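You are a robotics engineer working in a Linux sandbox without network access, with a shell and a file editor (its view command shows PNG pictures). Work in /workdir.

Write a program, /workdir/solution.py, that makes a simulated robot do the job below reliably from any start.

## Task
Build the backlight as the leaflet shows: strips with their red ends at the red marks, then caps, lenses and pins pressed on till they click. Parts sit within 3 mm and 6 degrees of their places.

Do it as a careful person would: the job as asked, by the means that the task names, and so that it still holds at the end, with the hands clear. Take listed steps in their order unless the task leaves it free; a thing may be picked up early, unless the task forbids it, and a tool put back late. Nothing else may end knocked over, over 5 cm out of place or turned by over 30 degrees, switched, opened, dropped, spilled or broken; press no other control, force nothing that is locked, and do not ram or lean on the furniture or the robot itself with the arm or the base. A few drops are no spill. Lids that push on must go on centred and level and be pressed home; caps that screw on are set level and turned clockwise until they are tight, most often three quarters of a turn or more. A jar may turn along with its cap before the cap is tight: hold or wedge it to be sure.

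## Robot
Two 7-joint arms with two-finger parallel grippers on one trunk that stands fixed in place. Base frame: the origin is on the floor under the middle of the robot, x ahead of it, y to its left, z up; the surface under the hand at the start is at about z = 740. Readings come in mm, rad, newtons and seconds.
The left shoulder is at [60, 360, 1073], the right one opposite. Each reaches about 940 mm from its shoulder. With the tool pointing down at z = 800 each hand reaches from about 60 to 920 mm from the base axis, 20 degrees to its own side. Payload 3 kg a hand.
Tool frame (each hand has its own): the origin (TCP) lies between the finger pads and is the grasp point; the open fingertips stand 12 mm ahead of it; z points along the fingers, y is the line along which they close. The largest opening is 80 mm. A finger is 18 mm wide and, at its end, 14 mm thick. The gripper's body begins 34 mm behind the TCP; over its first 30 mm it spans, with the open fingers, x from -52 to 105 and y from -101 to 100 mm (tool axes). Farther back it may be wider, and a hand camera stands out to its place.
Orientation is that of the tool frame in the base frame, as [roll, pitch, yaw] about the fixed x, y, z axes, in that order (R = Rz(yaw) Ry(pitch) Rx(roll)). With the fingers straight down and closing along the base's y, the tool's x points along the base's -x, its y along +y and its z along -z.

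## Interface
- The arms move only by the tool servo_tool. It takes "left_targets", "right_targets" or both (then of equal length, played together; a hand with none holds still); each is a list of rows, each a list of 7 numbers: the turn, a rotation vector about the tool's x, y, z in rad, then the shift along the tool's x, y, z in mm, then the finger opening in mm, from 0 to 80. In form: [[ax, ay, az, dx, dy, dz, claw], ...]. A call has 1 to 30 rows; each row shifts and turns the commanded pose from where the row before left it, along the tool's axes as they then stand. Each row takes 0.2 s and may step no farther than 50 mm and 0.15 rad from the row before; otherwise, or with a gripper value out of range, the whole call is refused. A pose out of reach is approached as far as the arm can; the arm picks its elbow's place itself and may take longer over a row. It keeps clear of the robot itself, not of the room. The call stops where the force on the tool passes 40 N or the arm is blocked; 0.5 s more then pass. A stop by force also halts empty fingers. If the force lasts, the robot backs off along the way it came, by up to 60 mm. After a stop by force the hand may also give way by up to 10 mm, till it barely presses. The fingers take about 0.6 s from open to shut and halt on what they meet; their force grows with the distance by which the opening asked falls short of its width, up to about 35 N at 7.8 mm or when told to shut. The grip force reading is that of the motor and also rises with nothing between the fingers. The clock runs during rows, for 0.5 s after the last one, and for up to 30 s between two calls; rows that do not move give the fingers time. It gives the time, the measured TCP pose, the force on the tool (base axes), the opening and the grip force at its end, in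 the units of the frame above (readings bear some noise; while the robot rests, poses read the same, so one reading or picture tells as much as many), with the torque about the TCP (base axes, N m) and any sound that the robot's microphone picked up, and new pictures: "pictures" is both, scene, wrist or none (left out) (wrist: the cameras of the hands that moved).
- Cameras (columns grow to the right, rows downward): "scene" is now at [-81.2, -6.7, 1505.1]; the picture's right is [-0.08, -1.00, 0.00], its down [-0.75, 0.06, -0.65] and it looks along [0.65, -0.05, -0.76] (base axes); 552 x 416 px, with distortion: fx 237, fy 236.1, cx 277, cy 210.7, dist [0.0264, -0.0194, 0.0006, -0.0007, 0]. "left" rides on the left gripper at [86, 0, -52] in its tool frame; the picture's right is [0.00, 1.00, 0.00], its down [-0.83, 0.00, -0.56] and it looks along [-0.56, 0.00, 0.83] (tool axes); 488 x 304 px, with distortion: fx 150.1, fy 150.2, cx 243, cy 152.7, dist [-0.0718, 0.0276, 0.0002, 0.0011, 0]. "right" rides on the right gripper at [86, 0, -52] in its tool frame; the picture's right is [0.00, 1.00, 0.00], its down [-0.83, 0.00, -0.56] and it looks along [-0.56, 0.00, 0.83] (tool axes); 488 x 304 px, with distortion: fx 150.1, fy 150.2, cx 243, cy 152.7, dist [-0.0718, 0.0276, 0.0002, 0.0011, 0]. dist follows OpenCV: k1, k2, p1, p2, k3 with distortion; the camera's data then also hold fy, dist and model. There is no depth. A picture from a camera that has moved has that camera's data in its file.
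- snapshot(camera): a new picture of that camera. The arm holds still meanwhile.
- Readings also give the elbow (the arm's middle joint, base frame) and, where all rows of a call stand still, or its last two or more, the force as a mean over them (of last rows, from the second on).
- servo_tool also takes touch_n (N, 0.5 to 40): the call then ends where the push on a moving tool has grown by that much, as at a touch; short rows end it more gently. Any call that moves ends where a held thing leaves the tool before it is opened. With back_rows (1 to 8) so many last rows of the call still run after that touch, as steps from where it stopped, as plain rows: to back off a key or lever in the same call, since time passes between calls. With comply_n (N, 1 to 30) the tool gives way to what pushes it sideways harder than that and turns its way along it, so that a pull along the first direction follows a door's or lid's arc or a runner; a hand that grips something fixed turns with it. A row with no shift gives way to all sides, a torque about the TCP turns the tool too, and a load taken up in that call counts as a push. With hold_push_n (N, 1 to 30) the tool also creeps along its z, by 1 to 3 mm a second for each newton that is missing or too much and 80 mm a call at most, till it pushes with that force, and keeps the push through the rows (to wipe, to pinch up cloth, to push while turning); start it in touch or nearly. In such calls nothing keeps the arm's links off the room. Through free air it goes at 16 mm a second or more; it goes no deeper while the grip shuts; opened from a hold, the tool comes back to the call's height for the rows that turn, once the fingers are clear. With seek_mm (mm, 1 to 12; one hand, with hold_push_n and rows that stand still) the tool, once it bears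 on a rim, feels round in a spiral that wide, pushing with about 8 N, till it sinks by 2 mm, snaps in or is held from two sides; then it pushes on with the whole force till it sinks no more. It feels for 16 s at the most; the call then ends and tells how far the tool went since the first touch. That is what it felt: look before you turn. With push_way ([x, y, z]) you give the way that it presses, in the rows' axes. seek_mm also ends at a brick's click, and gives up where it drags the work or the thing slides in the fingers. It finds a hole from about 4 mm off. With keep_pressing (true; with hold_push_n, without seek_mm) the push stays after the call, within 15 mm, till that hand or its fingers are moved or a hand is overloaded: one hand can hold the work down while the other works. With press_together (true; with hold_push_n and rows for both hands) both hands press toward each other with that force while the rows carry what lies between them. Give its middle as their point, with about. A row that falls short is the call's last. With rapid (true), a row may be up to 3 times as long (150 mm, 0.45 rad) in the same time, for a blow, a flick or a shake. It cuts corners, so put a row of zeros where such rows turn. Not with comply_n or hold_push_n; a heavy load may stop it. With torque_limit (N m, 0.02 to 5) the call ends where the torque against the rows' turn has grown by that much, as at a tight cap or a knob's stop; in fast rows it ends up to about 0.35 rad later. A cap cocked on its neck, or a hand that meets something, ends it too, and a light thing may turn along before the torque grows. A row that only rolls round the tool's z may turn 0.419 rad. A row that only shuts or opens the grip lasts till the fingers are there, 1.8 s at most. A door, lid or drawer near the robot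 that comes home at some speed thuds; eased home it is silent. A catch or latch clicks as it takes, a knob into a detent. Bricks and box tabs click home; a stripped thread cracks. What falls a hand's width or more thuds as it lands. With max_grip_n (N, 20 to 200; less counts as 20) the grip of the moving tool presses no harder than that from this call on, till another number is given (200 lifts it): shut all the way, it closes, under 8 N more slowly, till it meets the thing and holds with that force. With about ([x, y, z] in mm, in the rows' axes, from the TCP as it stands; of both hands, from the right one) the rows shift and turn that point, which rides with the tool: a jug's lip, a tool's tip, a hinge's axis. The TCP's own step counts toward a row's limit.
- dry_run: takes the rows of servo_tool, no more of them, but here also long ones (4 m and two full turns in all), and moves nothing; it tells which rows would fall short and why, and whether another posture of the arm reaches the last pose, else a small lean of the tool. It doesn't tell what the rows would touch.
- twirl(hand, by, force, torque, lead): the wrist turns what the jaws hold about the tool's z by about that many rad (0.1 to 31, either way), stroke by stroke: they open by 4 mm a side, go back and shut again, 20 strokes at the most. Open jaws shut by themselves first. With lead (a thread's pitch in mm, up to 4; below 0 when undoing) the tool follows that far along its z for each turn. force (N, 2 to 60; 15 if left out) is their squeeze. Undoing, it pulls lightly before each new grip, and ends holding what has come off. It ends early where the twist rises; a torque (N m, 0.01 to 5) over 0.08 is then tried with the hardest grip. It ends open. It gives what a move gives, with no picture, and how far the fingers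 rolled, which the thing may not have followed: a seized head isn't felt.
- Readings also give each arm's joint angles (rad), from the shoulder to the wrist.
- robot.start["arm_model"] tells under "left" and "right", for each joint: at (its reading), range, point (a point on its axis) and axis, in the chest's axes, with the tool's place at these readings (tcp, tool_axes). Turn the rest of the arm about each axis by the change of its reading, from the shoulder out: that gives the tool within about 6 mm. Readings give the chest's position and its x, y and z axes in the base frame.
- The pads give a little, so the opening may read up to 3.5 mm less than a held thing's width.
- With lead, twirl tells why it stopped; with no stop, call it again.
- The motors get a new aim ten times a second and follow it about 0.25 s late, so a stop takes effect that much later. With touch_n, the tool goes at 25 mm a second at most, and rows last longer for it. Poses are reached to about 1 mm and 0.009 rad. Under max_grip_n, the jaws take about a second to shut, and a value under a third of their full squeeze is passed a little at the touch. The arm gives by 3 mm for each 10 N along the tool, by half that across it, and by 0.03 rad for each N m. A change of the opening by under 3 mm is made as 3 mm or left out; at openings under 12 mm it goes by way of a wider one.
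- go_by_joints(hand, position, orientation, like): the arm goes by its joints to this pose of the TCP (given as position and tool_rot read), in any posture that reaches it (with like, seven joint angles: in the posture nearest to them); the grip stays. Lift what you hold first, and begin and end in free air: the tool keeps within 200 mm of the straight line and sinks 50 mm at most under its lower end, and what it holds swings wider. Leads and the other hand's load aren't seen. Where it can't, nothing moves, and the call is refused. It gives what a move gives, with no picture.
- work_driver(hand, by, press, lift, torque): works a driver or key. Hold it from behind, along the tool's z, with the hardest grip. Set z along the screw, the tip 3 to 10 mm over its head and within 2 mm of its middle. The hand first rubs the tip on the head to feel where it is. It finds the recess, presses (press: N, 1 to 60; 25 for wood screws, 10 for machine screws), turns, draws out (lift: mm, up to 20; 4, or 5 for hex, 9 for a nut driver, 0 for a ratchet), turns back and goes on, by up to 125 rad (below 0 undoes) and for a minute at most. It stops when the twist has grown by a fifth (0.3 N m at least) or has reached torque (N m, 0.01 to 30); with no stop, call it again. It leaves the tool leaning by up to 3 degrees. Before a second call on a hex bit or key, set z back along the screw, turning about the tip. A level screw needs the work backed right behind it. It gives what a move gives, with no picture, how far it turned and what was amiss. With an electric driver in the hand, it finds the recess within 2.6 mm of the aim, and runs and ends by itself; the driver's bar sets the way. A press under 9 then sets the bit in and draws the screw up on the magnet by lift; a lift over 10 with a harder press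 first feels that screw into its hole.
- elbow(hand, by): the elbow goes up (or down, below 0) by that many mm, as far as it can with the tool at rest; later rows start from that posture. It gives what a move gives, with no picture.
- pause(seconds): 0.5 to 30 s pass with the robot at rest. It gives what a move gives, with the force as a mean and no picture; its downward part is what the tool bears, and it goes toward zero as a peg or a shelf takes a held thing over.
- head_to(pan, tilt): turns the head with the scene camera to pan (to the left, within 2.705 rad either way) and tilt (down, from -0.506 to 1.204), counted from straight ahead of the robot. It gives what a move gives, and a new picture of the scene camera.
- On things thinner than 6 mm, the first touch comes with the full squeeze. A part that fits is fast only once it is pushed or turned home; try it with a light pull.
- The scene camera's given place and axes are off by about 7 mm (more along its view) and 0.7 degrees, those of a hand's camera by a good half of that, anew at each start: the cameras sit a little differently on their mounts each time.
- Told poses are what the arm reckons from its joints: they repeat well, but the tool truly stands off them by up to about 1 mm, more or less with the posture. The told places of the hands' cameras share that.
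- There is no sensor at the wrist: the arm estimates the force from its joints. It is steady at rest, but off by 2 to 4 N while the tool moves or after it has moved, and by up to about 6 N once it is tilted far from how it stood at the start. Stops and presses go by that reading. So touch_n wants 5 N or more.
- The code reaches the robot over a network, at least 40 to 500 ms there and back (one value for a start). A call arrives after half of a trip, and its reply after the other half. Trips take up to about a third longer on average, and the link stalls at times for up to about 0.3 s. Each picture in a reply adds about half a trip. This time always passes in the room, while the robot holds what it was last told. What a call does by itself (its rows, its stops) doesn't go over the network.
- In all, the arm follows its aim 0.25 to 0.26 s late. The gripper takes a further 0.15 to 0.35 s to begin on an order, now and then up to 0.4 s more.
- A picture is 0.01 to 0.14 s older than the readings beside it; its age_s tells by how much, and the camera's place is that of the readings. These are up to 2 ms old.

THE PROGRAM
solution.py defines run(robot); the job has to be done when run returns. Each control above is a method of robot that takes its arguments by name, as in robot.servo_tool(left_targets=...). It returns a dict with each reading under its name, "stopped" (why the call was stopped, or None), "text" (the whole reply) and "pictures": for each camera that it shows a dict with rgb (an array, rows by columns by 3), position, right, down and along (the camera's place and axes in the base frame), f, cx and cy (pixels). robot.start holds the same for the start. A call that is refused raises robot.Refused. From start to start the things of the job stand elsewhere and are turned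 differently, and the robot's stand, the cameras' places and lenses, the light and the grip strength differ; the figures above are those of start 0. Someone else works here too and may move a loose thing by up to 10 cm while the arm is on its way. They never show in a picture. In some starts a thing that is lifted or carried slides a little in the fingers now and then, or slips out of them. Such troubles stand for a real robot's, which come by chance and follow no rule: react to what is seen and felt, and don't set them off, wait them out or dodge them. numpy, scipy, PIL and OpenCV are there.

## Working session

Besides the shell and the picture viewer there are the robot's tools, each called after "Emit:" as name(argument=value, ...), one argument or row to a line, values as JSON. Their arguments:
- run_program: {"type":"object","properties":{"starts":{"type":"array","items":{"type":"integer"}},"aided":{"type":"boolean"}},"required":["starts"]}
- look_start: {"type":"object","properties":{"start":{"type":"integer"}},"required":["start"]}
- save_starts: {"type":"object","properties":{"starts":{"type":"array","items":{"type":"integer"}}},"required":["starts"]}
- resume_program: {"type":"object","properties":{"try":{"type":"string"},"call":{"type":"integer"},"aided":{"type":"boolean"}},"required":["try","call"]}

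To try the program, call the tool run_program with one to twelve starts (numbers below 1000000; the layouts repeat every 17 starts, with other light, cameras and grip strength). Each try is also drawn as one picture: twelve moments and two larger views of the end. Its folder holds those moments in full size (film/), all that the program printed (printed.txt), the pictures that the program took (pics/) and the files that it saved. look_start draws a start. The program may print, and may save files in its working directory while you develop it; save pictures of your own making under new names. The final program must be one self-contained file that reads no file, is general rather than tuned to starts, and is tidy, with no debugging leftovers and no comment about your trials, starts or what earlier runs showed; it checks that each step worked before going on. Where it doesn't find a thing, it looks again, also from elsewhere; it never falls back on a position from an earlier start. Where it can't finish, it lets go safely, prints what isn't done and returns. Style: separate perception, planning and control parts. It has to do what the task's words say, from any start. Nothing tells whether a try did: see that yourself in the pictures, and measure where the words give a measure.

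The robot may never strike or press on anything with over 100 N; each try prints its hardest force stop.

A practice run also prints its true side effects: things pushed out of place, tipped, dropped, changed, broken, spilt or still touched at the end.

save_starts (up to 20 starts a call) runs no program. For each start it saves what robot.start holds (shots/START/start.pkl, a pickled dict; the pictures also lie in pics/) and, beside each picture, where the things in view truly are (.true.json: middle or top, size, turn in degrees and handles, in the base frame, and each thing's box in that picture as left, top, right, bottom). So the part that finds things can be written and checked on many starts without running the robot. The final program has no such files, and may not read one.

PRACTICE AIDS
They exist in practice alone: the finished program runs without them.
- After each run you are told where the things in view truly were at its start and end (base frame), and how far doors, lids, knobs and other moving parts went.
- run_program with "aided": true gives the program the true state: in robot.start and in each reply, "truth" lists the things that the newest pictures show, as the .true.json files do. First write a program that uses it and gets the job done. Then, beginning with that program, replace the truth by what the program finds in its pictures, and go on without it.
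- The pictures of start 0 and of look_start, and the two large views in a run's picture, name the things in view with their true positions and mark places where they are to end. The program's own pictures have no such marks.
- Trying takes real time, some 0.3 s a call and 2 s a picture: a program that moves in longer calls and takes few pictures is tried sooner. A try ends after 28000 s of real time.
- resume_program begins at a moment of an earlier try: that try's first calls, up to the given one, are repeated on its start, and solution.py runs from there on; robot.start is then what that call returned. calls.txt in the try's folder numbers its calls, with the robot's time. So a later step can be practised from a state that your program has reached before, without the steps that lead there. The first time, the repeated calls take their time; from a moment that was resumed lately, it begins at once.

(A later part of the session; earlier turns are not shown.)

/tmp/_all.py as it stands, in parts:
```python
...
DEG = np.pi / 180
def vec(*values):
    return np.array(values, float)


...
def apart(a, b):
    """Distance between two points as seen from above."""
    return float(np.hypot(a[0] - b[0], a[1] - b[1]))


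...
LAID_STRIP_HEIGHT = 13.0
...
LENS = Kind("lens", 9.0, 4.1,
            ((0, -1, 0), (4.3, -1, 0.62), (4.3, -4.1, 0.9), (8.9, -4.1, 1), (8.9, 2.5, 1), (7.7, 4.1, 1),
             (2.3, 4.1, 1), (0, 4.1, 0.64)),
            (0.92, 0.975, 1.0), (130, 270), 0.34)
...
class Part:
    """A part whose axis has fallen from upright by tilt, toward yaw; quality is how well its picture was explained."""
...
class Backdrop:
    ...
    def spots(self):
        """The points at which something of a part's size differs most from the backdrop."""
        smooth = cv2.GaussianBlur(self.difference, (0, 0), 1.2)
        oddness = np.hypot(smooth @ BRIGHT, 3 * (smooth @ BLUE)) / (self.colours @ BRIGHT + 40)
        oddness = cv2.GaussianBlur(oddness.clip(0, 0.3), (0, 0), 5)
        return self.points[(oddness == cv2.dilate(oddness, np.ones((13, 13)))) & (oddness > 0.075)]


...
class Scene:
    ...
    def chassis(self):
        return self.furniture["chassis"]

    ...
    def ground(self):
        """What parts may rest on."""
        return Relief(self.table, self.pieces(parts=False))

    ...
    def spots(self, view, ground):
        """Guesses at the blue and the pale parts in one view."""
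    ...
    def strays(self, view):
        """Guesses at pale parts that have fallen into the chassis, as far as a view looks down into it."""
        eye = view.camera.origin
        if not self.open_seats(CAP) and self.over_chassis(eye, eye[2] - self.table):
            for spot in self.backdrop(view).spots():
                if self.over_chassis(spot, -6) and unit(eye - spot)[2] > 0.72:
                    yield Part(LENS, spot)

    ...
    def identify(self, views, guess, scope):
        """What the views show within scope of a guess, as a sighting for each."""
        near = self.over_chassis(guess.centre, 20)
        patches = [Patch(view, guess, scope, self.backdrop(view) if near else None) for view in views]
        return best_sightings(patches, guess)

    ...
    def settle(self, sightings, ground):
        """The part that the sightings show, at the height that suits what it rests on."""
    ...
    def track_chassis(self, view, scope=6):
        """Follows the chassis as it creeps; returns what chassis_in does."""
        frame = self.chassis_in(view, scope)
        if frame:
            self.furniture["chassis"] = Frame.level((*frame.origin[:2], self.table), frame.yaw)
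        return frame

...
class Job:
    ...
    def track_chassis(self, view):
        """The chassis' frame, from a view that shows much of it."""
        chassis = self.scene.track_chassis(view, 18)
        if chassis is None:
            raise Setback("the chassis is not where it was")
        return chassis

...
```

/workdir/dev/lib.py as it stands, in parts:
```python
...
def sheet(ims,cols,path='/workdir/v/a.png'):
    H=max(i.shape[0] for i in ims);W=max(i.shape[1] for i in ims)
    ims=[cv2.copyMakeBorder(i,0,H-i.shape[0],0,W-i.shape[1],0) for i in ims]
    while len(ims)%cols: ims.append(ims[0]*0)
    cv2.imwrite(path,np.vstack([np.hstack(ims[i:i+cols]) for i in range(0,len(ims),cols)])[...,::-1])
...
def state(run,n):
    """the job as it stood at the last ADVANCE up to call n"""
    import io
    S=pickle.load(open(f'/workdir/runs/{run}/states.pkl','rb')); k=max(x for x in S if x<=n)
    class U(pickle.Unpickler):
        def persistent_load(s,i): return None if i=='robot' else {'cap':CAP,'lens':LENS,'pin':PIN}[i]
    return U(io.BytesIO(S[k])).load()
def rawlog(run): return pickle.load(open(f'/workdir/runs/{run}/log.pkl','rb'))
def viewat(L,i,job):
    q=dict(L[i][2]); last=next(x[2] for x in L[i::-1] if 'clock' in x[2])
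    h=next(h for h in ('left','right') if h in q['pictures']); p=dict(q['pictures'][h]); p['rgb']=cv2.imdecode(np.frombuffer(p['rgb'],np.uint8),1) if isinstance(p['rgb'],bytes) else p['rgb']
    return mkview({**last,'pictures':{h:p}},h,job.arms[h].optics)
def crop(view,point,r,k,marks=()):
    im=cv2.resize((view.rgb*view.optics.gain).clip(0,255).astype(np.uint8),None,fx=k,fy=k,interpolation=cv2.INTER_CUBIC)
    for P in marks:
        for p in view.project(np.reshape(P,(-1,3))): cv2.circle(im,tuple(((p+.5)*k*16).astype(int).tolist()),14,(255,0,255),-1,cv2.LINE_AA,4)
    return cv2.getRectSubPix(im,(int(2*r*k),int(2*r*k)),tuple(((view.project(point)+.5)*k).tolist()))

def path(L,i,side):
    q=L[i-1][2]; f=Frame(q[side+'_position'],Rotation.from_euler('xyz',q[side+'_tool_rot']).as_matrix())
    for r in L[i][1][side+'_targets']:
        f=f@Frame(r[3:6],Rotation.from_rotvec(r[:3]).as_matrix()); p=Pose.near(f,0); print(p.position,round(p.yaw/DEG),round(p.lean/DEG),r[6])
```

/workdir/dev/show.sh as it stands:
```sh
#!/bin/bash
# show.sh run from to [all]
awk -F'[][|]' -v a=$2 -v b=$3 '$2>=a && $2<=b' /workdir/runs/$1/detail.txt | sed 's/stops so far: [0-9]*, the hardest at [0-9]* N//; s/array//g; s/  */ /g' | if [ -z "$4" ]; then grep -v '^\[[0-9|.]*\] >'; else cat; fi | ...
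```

View /workdir/v/a.png

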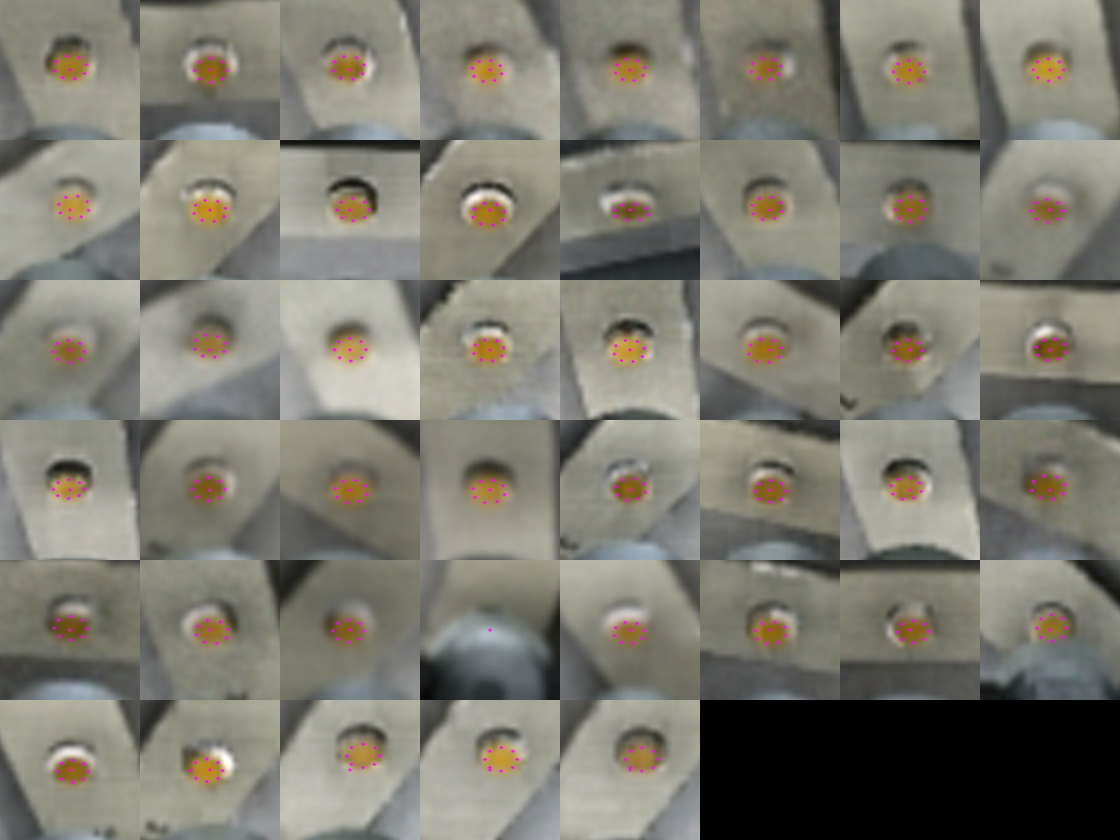

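```bash
cd /workdir; cat src/b3_parts.py
```

```text
# =============================================================================
# Perception: the small parts
# =============================================================================

@functools.lru_cache
def surface(kind):
    """Dense points on a part, with their normals and albedos."""
    points, normals, albedos = [], [], []
    for (r0, z0, _), (r1, z1, albedo) in zip(kind.profile, kind.profile[1:]):
        length = np.hypot(r1 - r0, z1 - z0)
        for share in np.arange(0.15, length, 0.3) / length:
            radius = r0 + share * (r1 - r0)
            spokes = ring(1, 0, int(radius * 21) + 4)
            points.append(radius * spokes + (z0 + share * (z1 - z0)) * UP)
            normals.append((spokes * (z1 - z0) - (r1 - r0) * UP) / length)
            albedos.append(np.full(len(spokes), albedo))
    return np.vstack(points), np.vstack(normals), np.concatenate(albedos)


@dataclass
class Sighting:
    """A part as matched in the view from eye; gain is how much of the picture it explains."""
    part: Part
    eye: np.ndarray
    gain: float

    @property
    def ray(self):
        return unit(self.part.centre - self.eye)


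def running_median(image, known, half=30, stride=3):
    """The median of the known pixels within half of each one along its row."""
    padded = np.pad(np.where(known[..., None], image, np.nan), ((0, 0), (half, half), (0, 0)), constant_values=np.nan)
    windows = np.sort(sliding_window_view(padded, 2 * half + 1, axis=1)[:, ::stride])
    middle = np.isfinite(windows).sum(-1, keepdims=True) // 2
    medians = np.nan_to_num(np.take_along_axis(windows, middle, -1)[..., 0])
    return cv2.resize(medians, image.shape[1::-1])


class Backdrop:
    """How the chassis and its surroundings would look in a view with nothing small in them.

    The view is drawn as a plan.  All that is large runs along the chassis, or
    across it at the ends, so a running median that way leaves only that.
    """

    HALF = (200, 132)

    def __init__(self, view, chassis, details):
        self.eye, self.chassis = chassis.inverse()(view.camera.origin), chassis
        plan = grid(*(np.arange(-half, half + 1) for half in self.HALF), SOCKET_HEIGHT)
        self.points = chassis(plan)
        self.plain = np.ones(plan.shape[:2], np.float32)
        for piece in details:
            cv2.fillConvexPoly(self.plain, cv2.convexHull(self.cells(chassis(piece)).round().astype(np.int32)), 0)
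        self.plain = cv2.erode(self.plain, cv2.getStructuringElement(cv2.MORPH_ELLIPSE, (5, 5)))
        known = view.sees(self.points) & (self.plain > 0)
        colours = view.colours_at(view.project(self.points))
        ends = self.at_the_ends(plan)
        across = running_median(colours.swapaxes(0, 1), (known & ends).T).swapaxes(0, 1)
        self.colours = np.where(ends[..., None], across, running_median(colours, known & ~ends))
        self.difference = (colours - self.colours) * known[..., None]

    def at_the_ends(self, plan):
        """Which lines of sight pass the strips and meet the chassis, or the table, nearer to an end than to a side."""
        ends, met = np.zeros((2, *plan.shape[:2]), bool)
        for height in np.linspace(WALL_HEIGHT, 0, 15):
            points = self.eye + (plan - self.eye) * (height - self.eye[2]) / (SOCKET_HEIGHT - self.eye[2])
            x, y = (abs(points[..., k]) - CHASSIS_HALF[k] for k in (0, 1))
            ends = np.where(met, ends, x > y)
            met |= (np.maximum(x, y) < 0) & ((np.maximum(x, y) > -WALL_THICKNESS) | (height < FLOOR_HEIGHT))
        return ends & (abs(plan[..., 0]) > STRIP_HALF[0])

    def cells(self, points):
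        """Where the lines of sight to some points cross the plan."""
        rays = self.chassis.inverse()(points) - self.eye
        crossings = self.eye + rays * (SOCKET_HEIGHT - self.eye[2]) / np.minimum(rays[..., 2:], -1)
        return (crossings[..., :2] + self.HALF).astype(np.float32)

    def holds(self, point):
        return bool((abs(self.chassis.inverse()(point)[:2]) < CHASSIS_HALF).all())

    def behind(self, points, elsewhere):
        """The backdrop's colours behind some points, or else those given, and whether it is plain there."""
        cells = self.cells(points)
        colours = cv2.remap(self.colours, cells, None, cv2.INTER_LINEAR, np.float32(elsewhere), cv2.BORDER_TRANSPARENT)
        return colours, cv2.remap(self.plain, cells, None, cv2.INTER_NEAREST, borderValue=1)

    def spots(self):
        """The points at which something of a part's size differs most from the backdrop."""
        smooth = cv2.GaussianBlur(self.difference, (0, 0), 1.2)
        oddness = np.hypot(smooth @ BRIGHT, 3 * (smooth @ BLUE)) / (self.colours @ BRIGHT + 40)
        oddness = cv2.GaussianBlur(oddness.clip(0, 0.3), (0, 0), 5)
        return self.points[(oddness == cv2.dilate(oddness, np.ones((13, 13)))) & (oddness > 0.075)]


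class Patch:
    """A small square of a view, redrawn as if the camera faced it, in which parts are matched."""

    GRAIN = 0.5
    STAMP = 42
    SHADOW_WIDTH, SHADOW_DEPTH = 3.2, 0.8
    FAINTEST = 38000

    def __init__(self, view, part, scope, backdrop=None):
        centre, self.eye = part.centre, view.camera.origin
        ahead = unit(centre - self.eye)
        right = unit(np.cross(view.camera.axes[:, 1], ahead))
        self.frame = Frame(centre, np.stack([right, np.cross(ahead, right), ahead], -1))
        self.distance = np.linalg.norm(centre - self.eye)
        self.blur = 0.8 * self.distance / view.focal[0] / self.GRAIN
        self.scope = round(scope / self.GRAIN)
        steps = np.arange(-self.scope - 2 * self.STAMP, self.scope + 2 * self.STAMP + 1) * self.GRAIN
        points = self.frame(grid(steps, steps))
        rgb = view.colours_at(view.project(points))
        inner = np.s_[self.STAMP:-self.STAMP, self.STAMP:-self.STAMP]
        background = cv2.medianBlur(rgb.clip(0, 255).astype(np.uint8), 2 * self.STAMP + 1)[inner]
        background, plain = backdrop.behind(points[inner], background) if backdrop else (background, 1)
        on_white = bool(backdrop) and backdrop.holds(centre)
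        self.bounced_light = 0.15 * on_white
        # A cap, and all that lies on white, is told by its hue, so what a shadow could do counts for less.
        shadow = unit(np.median(background, axis=(0, 1)))
        discount = 0.8 if on_white else 0.7 if part.kind is CAP else 0.0
        self.metric = np.float32(np.eye(3) - discount * np.outer(shadow, shadow))
        self.background = background @ self.metric
        self.difference = rgb[inner] @ self.metric - self.background
        self.seen = np.float32(view.sees(points[inner]) * plain)

    def paint(self, offsets, shades, blur):
        """Draws points, given from the middle of the patch, the later over the earlier."""
        local = offsets @ self.frame.axes
        cells = np.round(local[:, :2] / (1 + local[:, 2:] / self.distance) / self.GRAIN).astype(int) + self.STAMP
        layer = np.zeros((2 * self.STAMP + 1,) * 2, np.float32)
        layer[tuple(cells.clip(0, 2 * self.STAMP).T[::-1])] = shades
        return cv2.GaussianBlur(layer, (0, 0), blur)

    def draw(self, part):
        """How a part in the middle of the patch, with its shadow, would cover it, and how light it would be."""
        points, normals, albedos = surface(part.kind)
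        turn = part.frame.axes
        facing = np.flatnonzero(normals @ (turn.T @ self.frame.axis) < 0.2)
        facing = facing[np.argsort(-points[facing] @ (turn.T @ self.frame.axis))]
        lights = vec(0.1, part.kind.side_light, 1) + self.bounced_light * vec(1, 1, 0)
        shades = albedos[facing] * np.interp(normals[facing] @ turn[2], (-1, 0, 1), lights)
        cover, light = (self.paint(points[facing] @ turn.T, layer, self.blur) for layer in (1, shades))
        footprint = points[normals @ turn[2] > 0.3] @ turn.T * (1, 1, 0) - part.clearance * UP
        shadow = self.paint(footprint, self.SHADOW_DEPTH, self.SHADOW_WIDTH / self.GRAIN)
        return cover + shadow * (1 - cover), light

    def match(self, part):
        """Slides a part's picture over the patch to where it explains most of what differs from the background."""
        def slide(image, stamp):
            return cv2.matchTemplate(image * self.seen, stamp, cv2.TM_CCORR)

        cover, light = self.draw(part)
        colour = np.float32(part.kind.colour) @ self.metric
        agreement = slide(self.difference @ colour, light) + slide(self.background @ colour, light * cover)
        energy = slide(np.float32(colour @ colour), light ** 2) + 1e-3
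        hiding = (2 * slide((self.difference * self.background).sum(-1), cover)
                  + slide((self.background ** 2).sum(-1), cover ** 2))
        brightness = (agreement / energy).clip(*part.kind.brightness)
        gains = 2 * brightness * agreement - brightness ** 2 * energy - hiding
        row, column = (index + 1 for index in np.unravel_index(gains[1:-1, 1:-1].argmax(), gains[1:-1, 1:-1].shape))
        shift = [index - self.scope + np.clip((a - c) / min(2 * (a - 2 * b + c), -1e-6), -1, 1)
                 for index, (a, b, c) in ((column, gains[row, column - 1:column + 2]),
                                          (row, gains[row - 1:row + 2, column]))]
        around = cv2.dilate((light > 0.1).astype(np.float32), np.ones((7, 7), np.uint8))
        window = np.s_[row:row + len(cover), column:column + len(cover)]
        total = ((self.difference[window] ** 2).sum(-1) * self.seen[window] * around).sum()
        shown = (self.seen[window] * light).sum() / light.sum()
        gain = gains[row, column] * self.GRAIN ** 2
        quality = gains[row, column] / (total + 1) if shown > 0.6 and gain > self.FAINTEST else 0.0
        return Sighting(replace(part, centre=self.frame(vec(*shift, 0) * self.GRAIN), quality=quality), self.eye, gain)


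def attitudes(kind):
    """The ways in which a part may rest on a level surface."""
    standing = [(0.0, 0.0)] if kind is PIN else [(0.0, 0.0), (0.0, np.pi)]
    return standing + [(yaw, np.pi / 2) for yaw in np.arange(0, 360, 20) * DEG]


def best_sightings(patches, guess):
    """Finds the kind and attitude that best explain all the patches; returns a sighting for each."""
    def merit(sightings):
        tilt = sightings[0].part.tilt
        likelihood = 1.0 if tilt in (0, np.pi) else 0.99 if tilt == np.pi / 2 else 0.94
        return likelihood * sum(sighting.gain for sighting in sightings)

    def best_of(trials):
        return max(([patch.match(trial) for patch in patches] for trial in trials), key=merit)

    def refined(best, *steps):
        for name, step in steps:
            part = best[0].part
            best = best_of(replace(part, **{name: getattr(part, name) + k * step * DEG}) for k in (0, -1, 1, -2, 2))
        return best

    kinds = [CAP] if guess.kind is CAP else [LENS, PIN]
    best = best_of(Part(kind, guess.centre, *attitude) for kind in kinds for attitude in attitudes(kind))
    if best[0].part.tilt == np.pi / 2:
        best = refined(best, ("yaw", 6), ("tilt", 15), ("yaw", 3))
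        best = refined(best, *[("tilt", 5)] * (best[0].part.tilt != np.pi / 2), ("yaw", 1.5))
    return best


def triangulate(sightings, height, doubt):
    """The point nearest to all the rays, given that it lies about that high."""
    normal, moment = np.outer(UP, UP) / doubt ** 2, UP * height / doubt ** 2
    for sighting in sightings:
        across = np.eye(3) - np.outer(sighting.ray, sighting.ray)
        weight = (250 / np.linalg.norm(sighting.part.centre - sighting.eye)) ** 2
        normal, moment = normal + weight * across, moment + weight * across @ sighting.eye
    return np.linalg.solve(normal, moment)


def strip_in_hand(view, hold):
    """Where a strip lies in the tool's frame, even if it has slid or swung between the pads, or None."""
    spread, best = (3, 1, 1.5, 0.02, 0.03, 0.01), (0.7, None)
    for shift, swing in itertools.product((0, -7, 7), vec(0, -4, 4, -9, 9, -15, 15) * DEG):
        guess = Frame((shift, 0, 0), rotation(0, swing, 0)) @ hold
        fit = fit_outline([view.of_load], strip_outline, nudged(view.tool @ guess), spread, (5, 3, 2, 2))
        if fit.support > best[0] and fit.count > 25:
            best = (fit.support, guess @ Frame.nudge(fit.values))
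        if best[0] > 0.82:
            break
    return best[1]
```

```bash
cd /workdir; cat > /tmp/t6.py <<'E'
import sys; sys.path.insert(0,'/workdir/dev')
from lib import *
run='020_start68'; L=rawlog(run); ims=[]
for n,p in ((360,(0,0)),(433,(-80,0)),(449,(-80,0)),(454,(0,0)),(470,(-80,0)),(551,(-80,0)),(552,(0,0)),(629,(0,0)),(631,(-80,0)),(820,(0,0))):
    while not L[n][2]['pictures']: n-=1
    job=state(run,n); v=viewat(L,n,job); sc=job.scene; sc.track_chassis(v)
    pt=sc.chassis(vec(*p,LAID_STRIP_HEIGHT+5.5)); g=sc.ground()
    gs=[x for x in (*sc.spots(v,g),*sc.strays(v)) if apart(x.centre,pt)<20]
    f=lambda p:f'{p.kind.name}{(p.centre-pt).round(1)} t{p.tilt/DEG:.0f} q{p.quality:.2f}'
    print(n,[f(sc.settle(sc.identify([v],x,7),g)) for x in gs],'| seat guess',f(sc.settle(sc.identify([v],Part(LENS,pt),7),g)),[(t['centre']-pt,t['tilt']) for t in L[n][2]['truth'] if 'lens' in t['name'] and apart(t['centre'],pt)<15])
    ims.append(crop(v,pt,25,4,[pt]))
sheet(ims,5)
E
python3 /tmp/t6.py
```

```text
360 ['lens[-0.  -0.7 -1.4] t180 q0.00', 'lens[4.7 0.2 3.5] t90 q0.00'] | seat guess lens[ 0.6 -0.6  1.6] t0 q0.84 []
433 ['lens[5.7 2.  3.5] t90 q0.00', 'lens[ 1.3  1.4 -1.4] t180 q0.00'] | seat guess lens[ 1.   1.4 -1.4] t180 q0.84 [(array([-0.32,  1.92, -1.  ]), 8)]
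449 ['lens[ 1.2  0.9 -1.4] t0 q0.00'] | seat guess lens[ 0.4  1.6 -1.4] t0 q0.87 [(array([-0.62,  2.03, -1.  ]), 8)]
454 ['lens[-1.9 -0.8 -1.4] t0 q0.00'] | seat guess lens[-2.1 -0.8 -1.4] t0 q0.00 []
470 ['pin[-21.7 -12.1   1.8] t105 q0.00', 'lens[ 0.6  2.4 -1.4] t0 q0.00'] | seat guess lens[-0.8  1.1  1.6] t0 q0.89 [(array([ 0.16,  1.78, -1.  ]), 8)]
551 ['lens[-2.3 -1.1 -1.4] t0 q0.00'] | seat guess lens[-2.5 -1.2 -1.4] t0 q0.00 [(array([-3.19, -1.82, -1.  ]), 12)]
552 ['pin[9.3 1.8 5. ] t0 q0.68'] | seat guess lens[-0.6 -0.3  1.6] t0 q0.84 []
629 ['lens[ 0.1 -2.6  4.3] t60 q0.00'] | seat guess lens[-1.3 -0.8 -1.4] t0 q0.87 []
631 ['lens[-2.3 -2.8 -1.4] t0 q0.85'] | seat guess lens[-0.8 -2.1  1.6] t0 q0.84 [(array([-3.39, -1.93, -1.  ]), 12)]
820 [] | seat guess lens[  8.8 -17.8   4.3] t75 q0.00 []
```

View /workdir/v/a.png

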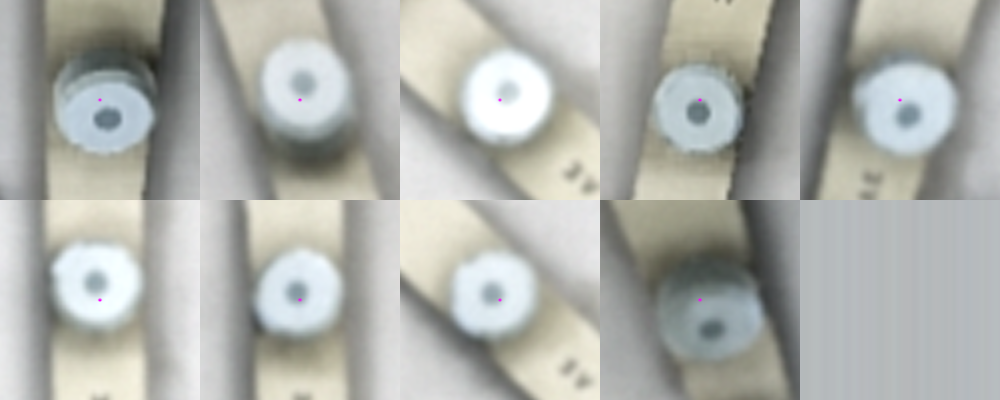

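```bash
cd /workdir; W=185 dev/show.sh 020_start61 385 760 | grep -v 'ADVANCE\|chassis (\|PRESS 14\|PRESS 5 ' | cut -c1-175
```

```text
[386|926.0] SEATED 18
[387|929.5] filled? lens at (80, 60) None
[390|940.4] examine 2 pin[435.1 261.6 746.8] t90 y-14 q0.98 q [0.97, 0.98] T cap d[ 140.9 -117.6 12.2] t0 y94.0
[390|940.4] INSPECT left pin[435.1 261.6 746.8] t90 y-14 q0.98 T cap d[ 140.9 -117.6 12.2] t0 y94.0
[391|946.5] examine 3 pin[435.2 261.7 746.8] t90 y-14 q0.95 q [0.96, 0.98, 0.92] T cap d[ 140.8 -117.7 12.2] t0 y94.0
[392|950.0] lower left (444,260,756.3 y-14 l-50) over 0.4 xy [ 0.4 -0. ] yaw 0.06 F [1.1 0. 2.1] CLICK
[393|951.6] grip 10.9 [-1.6 0. 13.6] put lean 40
[396|962.1] lower left (634,348,767.6 y-75 l40) over -0.5 xy [ 0.2 -0.2] yaw 0.16 F [-0.1 0.1 5.9] 
[398|965.3] SET DOWN
[399|968.8] INSPECT left pin[635.3 338.3 756.1] t0 y0 q0.97 T cap d[ -59.3 -194.3 2.9] t0 y94.0
[400|971.9] examine 2 pin[635.5 338. 756.7] t0 y0 q0.96 q [0.97, 0.95] T cap d[ -59.5 -194. 2.3] t0 y94.0
[401|974.7] lower left (635,338,766.2 y-75 l0) over 0.2 xy [0. 0.2] yaw 0.2 F [-0.4 -1.3 1.3] 
[402|976.5] grip 11.5 [-0.2 0. 9.7] seating
[405|983.8] lower left (679,-5,765.0 y-105 l0) over 9.4 xy [ 0.7 -0.7] yaw -0.52 F [ 1.2 -1.1 2.1] touch 
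[414|995.3] lower left (678,-6,765.0 y-105 l0) over 8.5 xy [0.6 1. ] yaw 0.0 F [0.6 2. 2.6] touch 
[422|1005.8] lower left (679,-4,765.0 y-105 l0) over 8.7 xy [0.1 0. ] yaw 0.0 F [-0.1 0.3 2.7] touch 
[431|1017.8] lower left (680,-5,765.0 y-105 l0) over 9.2 xy [-0.1 -0.1] yaw 0.0 F [ 0.9 -1.2 1.6] touch 
[439|1028.7] lower left (677,-5,765.0 y-105 l0) over 8.3 xy [ 0.2 -0.1] yaw 0.0 F [0.7 0.1 3.2] touch 
[447|1039.3] lower left (678,-7,765.0 y-105 l0) over 8.7 xy [-0.2 0. ] yaw 0.11 F [0.4 1. 1.8] touch 
[455|1050.1] lower left (679,-3,765.0 y-105 l0) over 9.3 xy [-0.3 -1.3] yaw -0.0 F [-2. 1.2 2.2] touch 
[464|1062.0] lower left (679,-6,765.0 y-105 l0) over 8.7 xy [-0. -0.3] yaw 0.0 F [1.1 1.4 2.9] touch 
[472|1072.7] lower left (678,-4,765.0 y-105 l0) over 7.7 xy [0.7 0.1] yaw 0.0 F [1.8 0.3 2.4] touch 
[481|1084.7] lower left (677,-6,765.0 y-105 l0) over 8.8 xy [-0.1 -0.5] yaw 0.0 F [0.9 0. 2.3] touch 
[489|1095.4] lower left (680,-4,765.0 y-105 l0) over 8.6 xy [ 0.4 -0.3] yaw -0.0 F [0.5 0.6 1.4] touch 
[495|1102.9] !! Trying again: the pin did not go onto its seat.
[509|1140.1] SURVEY 740.1 {'cha': (655, 40, -27), 'lea': (924, -88, 10), 'hol': (705, 315, 0), 'boa': (845, -366, 7), 'rac': (693, -224, 179)} strips 0 {'cap': 0, 'lens': 0, '
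[514|1162.5] lower left (636,289,765.8 y0 l0) over 8.8 xy [ 0.5 -0.5] yaw -0.09 F [1.2 0.1 0.6] touch 
[520|1171.0] lower left (638,289,765.8 y0 l0) over 8.6 xy [0.4 0.1] yaw -0.09 F [0. 0.4 0.9] touch 
[526|1179.7] lower left (635,289,765.8 y0 l0) over 4.3 xy [-0.2 -0.3] yaw -0.09 F [-0.4 -0.6 2.5] touch 
[531|1186.8] lower left (636,290,765.8 y0 l0) over 8.1 xy [ 0.5 -0.3] yaw -0.09 F [-0.8 -1.2 1.3] touch 
[538|1196.2] lower left (636,288,765.8 y0 l0) over 8.2 xy [0.9 0.1] yaw -0.09 F [0.8 0.6 1.3] touch 
[545|1205.5] lower left (639,289,765.8 y0 l0) over 7.7 xy [-0. 0.3] yaw -0.09 F [-0.5 -1.1 2.5] touch 
[552|1215.0] lower left (633,289,765.8 y0 l0) over 8.8 xy [0.6 0.4] yaw 0.44 F [1.4 0. 2.5] touch 
[557|1222.4] lower left (638,290,765.8 y0 l0) over 3.9 xy [ 0.6 -0.8] yaw 0.02 F [2.2 0.4 2.4] touch 
[562|1230.0] lower left (635,288,765.8 y0 l0) over 3.7 xy [0.4 0.2] yaw -0.09 F [2.4 0.8 2.1] touch 
[567|1237.3] lower left (638,288,765.8 y0 l0) over 7.7 xy [ 0.2 -0.4] yaw -0.02 F [1. 0.5 1.7] touch 
[574|1246.7] lower left (635,290,765.8 y0 l0) over 3.7 xy [ 0.9 -0.7] yaw 0.02 F [ 1.3 -0.3 2. ] touch 
[580|1258.5] lower left (635,338,766.2 y-75 l0) over 8.1 xy [ 0.9 -0.3] yaw 0.08 F [1.8 0.4 0.8] touch 
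[582|1261.9] !! Trying again: the pin did not go into the holder.
[593|1291.0] SURVEY 740.1 {'cha': (655, 40, -27), 'lea': (920, -72, 8), 'hol': (708, 315, 0), 'boa': (845, -366, 7), 'rac': (693, -224, 179)} strips 0 {'cap': 0, 'lens': 0, 'p
[596|1318.0] examine 2 pin[635.5 351.3 758.7] t90 y77 q0.94 q [0.97, 0.91] T cap d[ -59.5 -206.3 0.3] t0 y94.0
[596|1318.0] INSPECT left pin[635.5 351.3 758.7] t90 y77 q0.94 T cap d[ -59.5 -206.3 0.3] t0 y94.0
[598|1328.0] examine 3 pin[635.4 351.4 758.7] t90 y77 q0.93 q [0.97, 0.91, 0.91] T cap d[ -59.4 -206.4 0.3] t0 y94.0
[599|1331.3] lower left (637,360,769.7 y77 l-50) over 1.0 xy [0. 0.1] yaw 0.28 F [0.8 0.2 3.3] 
[600|1333.0] grip 11.2 [-3.8 0. 14.2] put lean 40
[603|1341.5] !! Trying again: the left hand lost its load.
[616|1374.9] SURVEY 740.1 {'cha': (655, 40, -27), 'lea': (924, -92, 10), 'hol': (708, 314, 0), 'boa': (845, -366, 7), 'rac': (693, -224, -1)} strips 0 {'cap': 0, 'lens': 0, 'p
[619|1398.3] examine 2 pin[713.8 371.8 758.6] t90 y175 q0.98 q [0.97, 0.98] T lens d[-102.8 -243.8 -1.6] t0 y-4.0
[619|1398.3] INSPECT left pin[713.8 371.8 758.6] t90 y175 q0.98 T lens d[-102.8 -243.8 -1.6] t0 y-4.0
[620|1403.3] examine 3 pin[713.7 371.6 758.3] t90 y175 q0.96 q [0.97, 0.98, 0.93] T lens d[-102.7 -243.6 -1.3] t0 y-4.0
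[621|1406.8] lower left (714,372,766.3 y-5 l0) over 0.5 xy [ 0.3 -0.6] yaw -0.12 F [0.8 0.7 1.2] 
[622|1408.5] grip 11.2 [0.3 0. 8.5] put lean 0
[625|1417.3] lower left (720,440,755.1 y-60 l0) over 0.1 xy [0.3 0.3] yaw -0.08 F [ 0.3 -0.6 2.2] 
[627|1420.6] SET DOWN
[629|1427.3] examine 2 pin[656.1 437.8 746.6] t90 y20 q0.97 q [0.96, 0.98] T cap d[ -80.1 -292.8 12.4] t0 y94.0
[629|1427.3] INSPECT left pin[656.1 437.8 746.6] t90 y20 q0.97 T cap d[ -80.1 -292.8 12.4] t0 y94.0
[630|1432.3] examine 3 pin[656.1 437.8 746.6] t90 y20 q0.97 q [0.96, 0.98] T cap d[ -80.1 -292.8 12.4] t0 y94.0
[631|1435.4] lower left (664,441,756.3 y-160 l35) over 0.7 xy [ 1. -0.1] yaw 0.11 F [1.7 0.2 1.7] 
[632|1437.2] grip 11.2 [-1.9 -0. 14.1] put lean -50
[633|1440.0] !! Trying again: the left hand lost its load.
[645|1474.6] SURVEY 740.1 {'cha': (655, 40, -27), 'lea': (928, -88, 10), 'hol': (708, 315, -1), 'boa': (845, -366, 7), 'rac': (693, -224, 179)} strips 0 {'cap': 0, 'lens': 0, 
[647|1492.3] INSPECT left gone T pin d[48.2 45.9 -0.6] t90 y101.0
[649|1499.0] examine 2 pin[720.3 441.4 746.6] t90 y120 q0.95 q [0.97, 0.94] T pin d[-1.3 1.6 -0.6] t90 y-150.0
[649|1499.0] INSPECT left pin[720.3 441.4 746.6] t90 y120 q0.95 T pin d[-1.3 1.6 -0.6] t90 y-150.0
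[650|1504.0] examine 3 pin[720.2 441.4 746.7] t90 y120 q0.95 q [0.96, 0.94, 0.93] T pin d[-1.2 1.6 -0.7] t90 y-150.0
[651|1507.4] lower left (716,449,756.2 y120 l-50) over 0.4 xy [-0.1 0.4] yaw 0.14 F [ 1.4 -0.7 2.1] 
[652|1509.2] grip 11.2 [-1.5 0. 13.6] put lean 40
[653|1512.0] !! Trying again: the left hand lost its load.
[664|1542.7] SURVEY 740.1 {'cha': (655, 40, -27), 'lea': (924, -96, 10), 'hol': (708, 315, 0), 'boa': (845, -366, 7), 'rac': (693, -225, 179)} strips 0 {'cap': 0, 'lens': 0, '
[667|1566.5] examine 2 pin[732. 344.9 758.6] t90 y11 q0.93 q [0.96, 0.9] T cap d[-156. -199.9 0.4] t0 y94.0
[667|1566.5] INSPECT left pin[732. 344.9 758.6] t90 y11 q0.93 T cap d[-156. -199.9 0.4] t0 y94.0
[668|1571.4] examine 3 pin[732. 345.2 758.7] t90 y9 q0.94 q [0.96, 0.9, 0.96] T cap d[-156. -200.2 0.3] t0 y94.0
[669|1574.8] lower left (732,345,766.7 y11 l0) over -0.3 xy [0.7 0.1] yaw 0.09 F [-0.1 -0.4 2.7] 
[670|1576.5] grip 11.2 [0.7 0. 7.7] put lean 0
[673|1585.5] lower left (720,441,754.3 y75 l0) over 0.2 xy [0.2 0.6] yaw -0.02 F [1.9 1.9 3.3] 
[675|1588.6] SET DOWN
[677|1596.1] examine 2 pin[645.1 404.6 746.8] t90 y88 q0.92 q [0.89, 0.95] T cap d[ -69.1 -259.6 12.2] t0 y94.0
[677|1596.1] INSPECT left pin[645.1 404.6 746.8] t90 y88 q0.92 T cap d[ -69.1 -259.6 12.2] t0 y94.0
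[678|1601.2] examine 3 pin[645. 404.6 746.7] t90 y86 q0.91 q [0.89, 0.95, 0.9] T cap d[ -69. -259.6 12.3] t0 y94.0
[679|1604.6] lower left (645,413,757.7 y88 l-50) over 0.3 xy [-0.5 -0.1] yaw 0.06 F [ 2.3 -0.7 3.9] 
[680|1606.3] grip 11.2 [-3.3 -0. 13.6] put lean 40
[684|1619.7] !! Trying again: the left hand lost its load.
[696|1652.7] SURVEY 740.1 {'cha': (655, 40, -27), 'lea': (924, -96, 10), 'hol': (708, 315, 0), 'boa': (846, -366, 7), 'rac': (693, -224, 179)} strips 0 {'cap': 0, 'lens': 0, '
[699|1677.5] examine 2 pin[652.5 276.7 758.6] t90 y-92 q0.95 q [0.97, 0.94] T pin d[-0.5 -4.7 -0.6] t90 y-3.0
[699|1677.5] INSPECT left pin[652.5 276.7 758.6] t90 y-92 q0.95 T pin d[-0.5 -4.7 -0.6] t90 y-3.0
[700|1682.5] examine 3 pin[652.6 276.6 758.7] t90 y-92 q0.96 q [0.97, 0.94, 0.96] T pin d[-0.6 -4.6 -0.7] t90 y-3.0
[701|1685.9] lower left (652,268,768.2 y-92 l-50) over -0.5 xy [-0. -0.2] yaw -0.19 F [ 0.2 -1.2 2.5] 
[702|1687.6] grip 11.2 [-1. 0. 12.9] put lean 40
[707|1700.0] lower left (640,349,767.6 y-90 l40) over -0.7 xy [0.7 0.1] yaw -0.12 F [0.9 1.3 4.7] 
[709|1703.4] SET DOWN
[710|1707.0] INSPECT left pin[641. 340.6 756.1] t0 y0 q0.98 T pin d[-0. -0.6 3.9] t0 y15.0
[711|1710.1] examine 2 pin[641.1 340.2 756.7] t0 y0 q0.96 q [0.98, 0.94] T pin d[-0.1 -0.2 3.3] t0 y15.0
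[712|1713.0] lower left (641,340,766.2 y-90 l0) over 0.0 xy [ 0.3 -0. ] yaw -0.22 F [-0.7 0.3 3.5] 
[713|1714.8] grip 11.5 [0. 0. 9.5] seating
[716|1722.4] lower left (679,-5,764.7 y-105 l0) over 5.8 xy [-0.2 -0. ] yaw 0.29 F [ 0.3 -0.1 2.2] touch 
[724|1731.2] PRESS 21 14/2@5.0 16/3@3.8 19/5@3.3 21/4@3.1 20/1@0.2! xy [-0.6 -0.3] op 11.5
[727|1736.1] SEATED 19
[729|1744.5] examine 2 pin[720.1 441. 746.6] t90 y74 q0.96 q [0.96, 0.96] T cap d[-143.1 -296. 12.4] t0 y94.0
[729|1744.5] INSPECT left pin[720.1 441. 746.6] t90 y74 q0.96 T cap d[-143.1 -296. 12.4] t0 y94.0
[730|1750.4] examine 3 pin[720. 441.1 746.6] t90 y74 q0.94 q [0.96, 0.96, 0.89] T pin d[ 1. 1.9 -0.6] t90 y165.0
[731|1753.8] lower left (723,450,756.1 y74 l-50) over -0.6 xy [-0.2 -0.4] yaw -0.09 F [ 0.9 -0.4 4.9] CLICK
[732|1755.5] grip 11.2 [-1.3 0. 12.3] put lean 40
[736|1768.8] lower left (639,349,767.6 y-75 l40) over -0.2 xy [0.4 0.6] yaw -0.23 F [0.9 0.2 2.3] 
[738|1772.2] SET DOWN
[740|1777.8] INSPECT left pin[642.7 341.5 756.1] t0 y0 q0.97 T pin d[-0.7 -1.5 3.9] t0 y90.0
[741|1781.1] examine 2 pin[642.6 341.2 756.6] t0 y0 q0.95 q [0.97, 0.93] T pin d[-0.6 -1.2 3.4] t0 y90.0
[742|1784.0] lower left (643,341,766.1 y-75 l0) over 0.2 xy [0.5 0.5] yaw -0.32 F [1.8 0.2 3.4] 
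[743|1785.7] grip 11.5 [-0.4 0. 9.7] seating
[746|1795.2] lower left (633,85,765.0 y60 l0) over 5.2 xy [0.2 0. ] yaw 0.08 F [ 1.7 -0.1 2.5] touch 
[752|1801.9] PRESS 21 16/4@3.5 18/3@3.1 18/3@0.8! xy [-0. -0.3] op 11.5
[755|1806.7] SEATED 20
[757|1813.0] !! The backlight is built.
```

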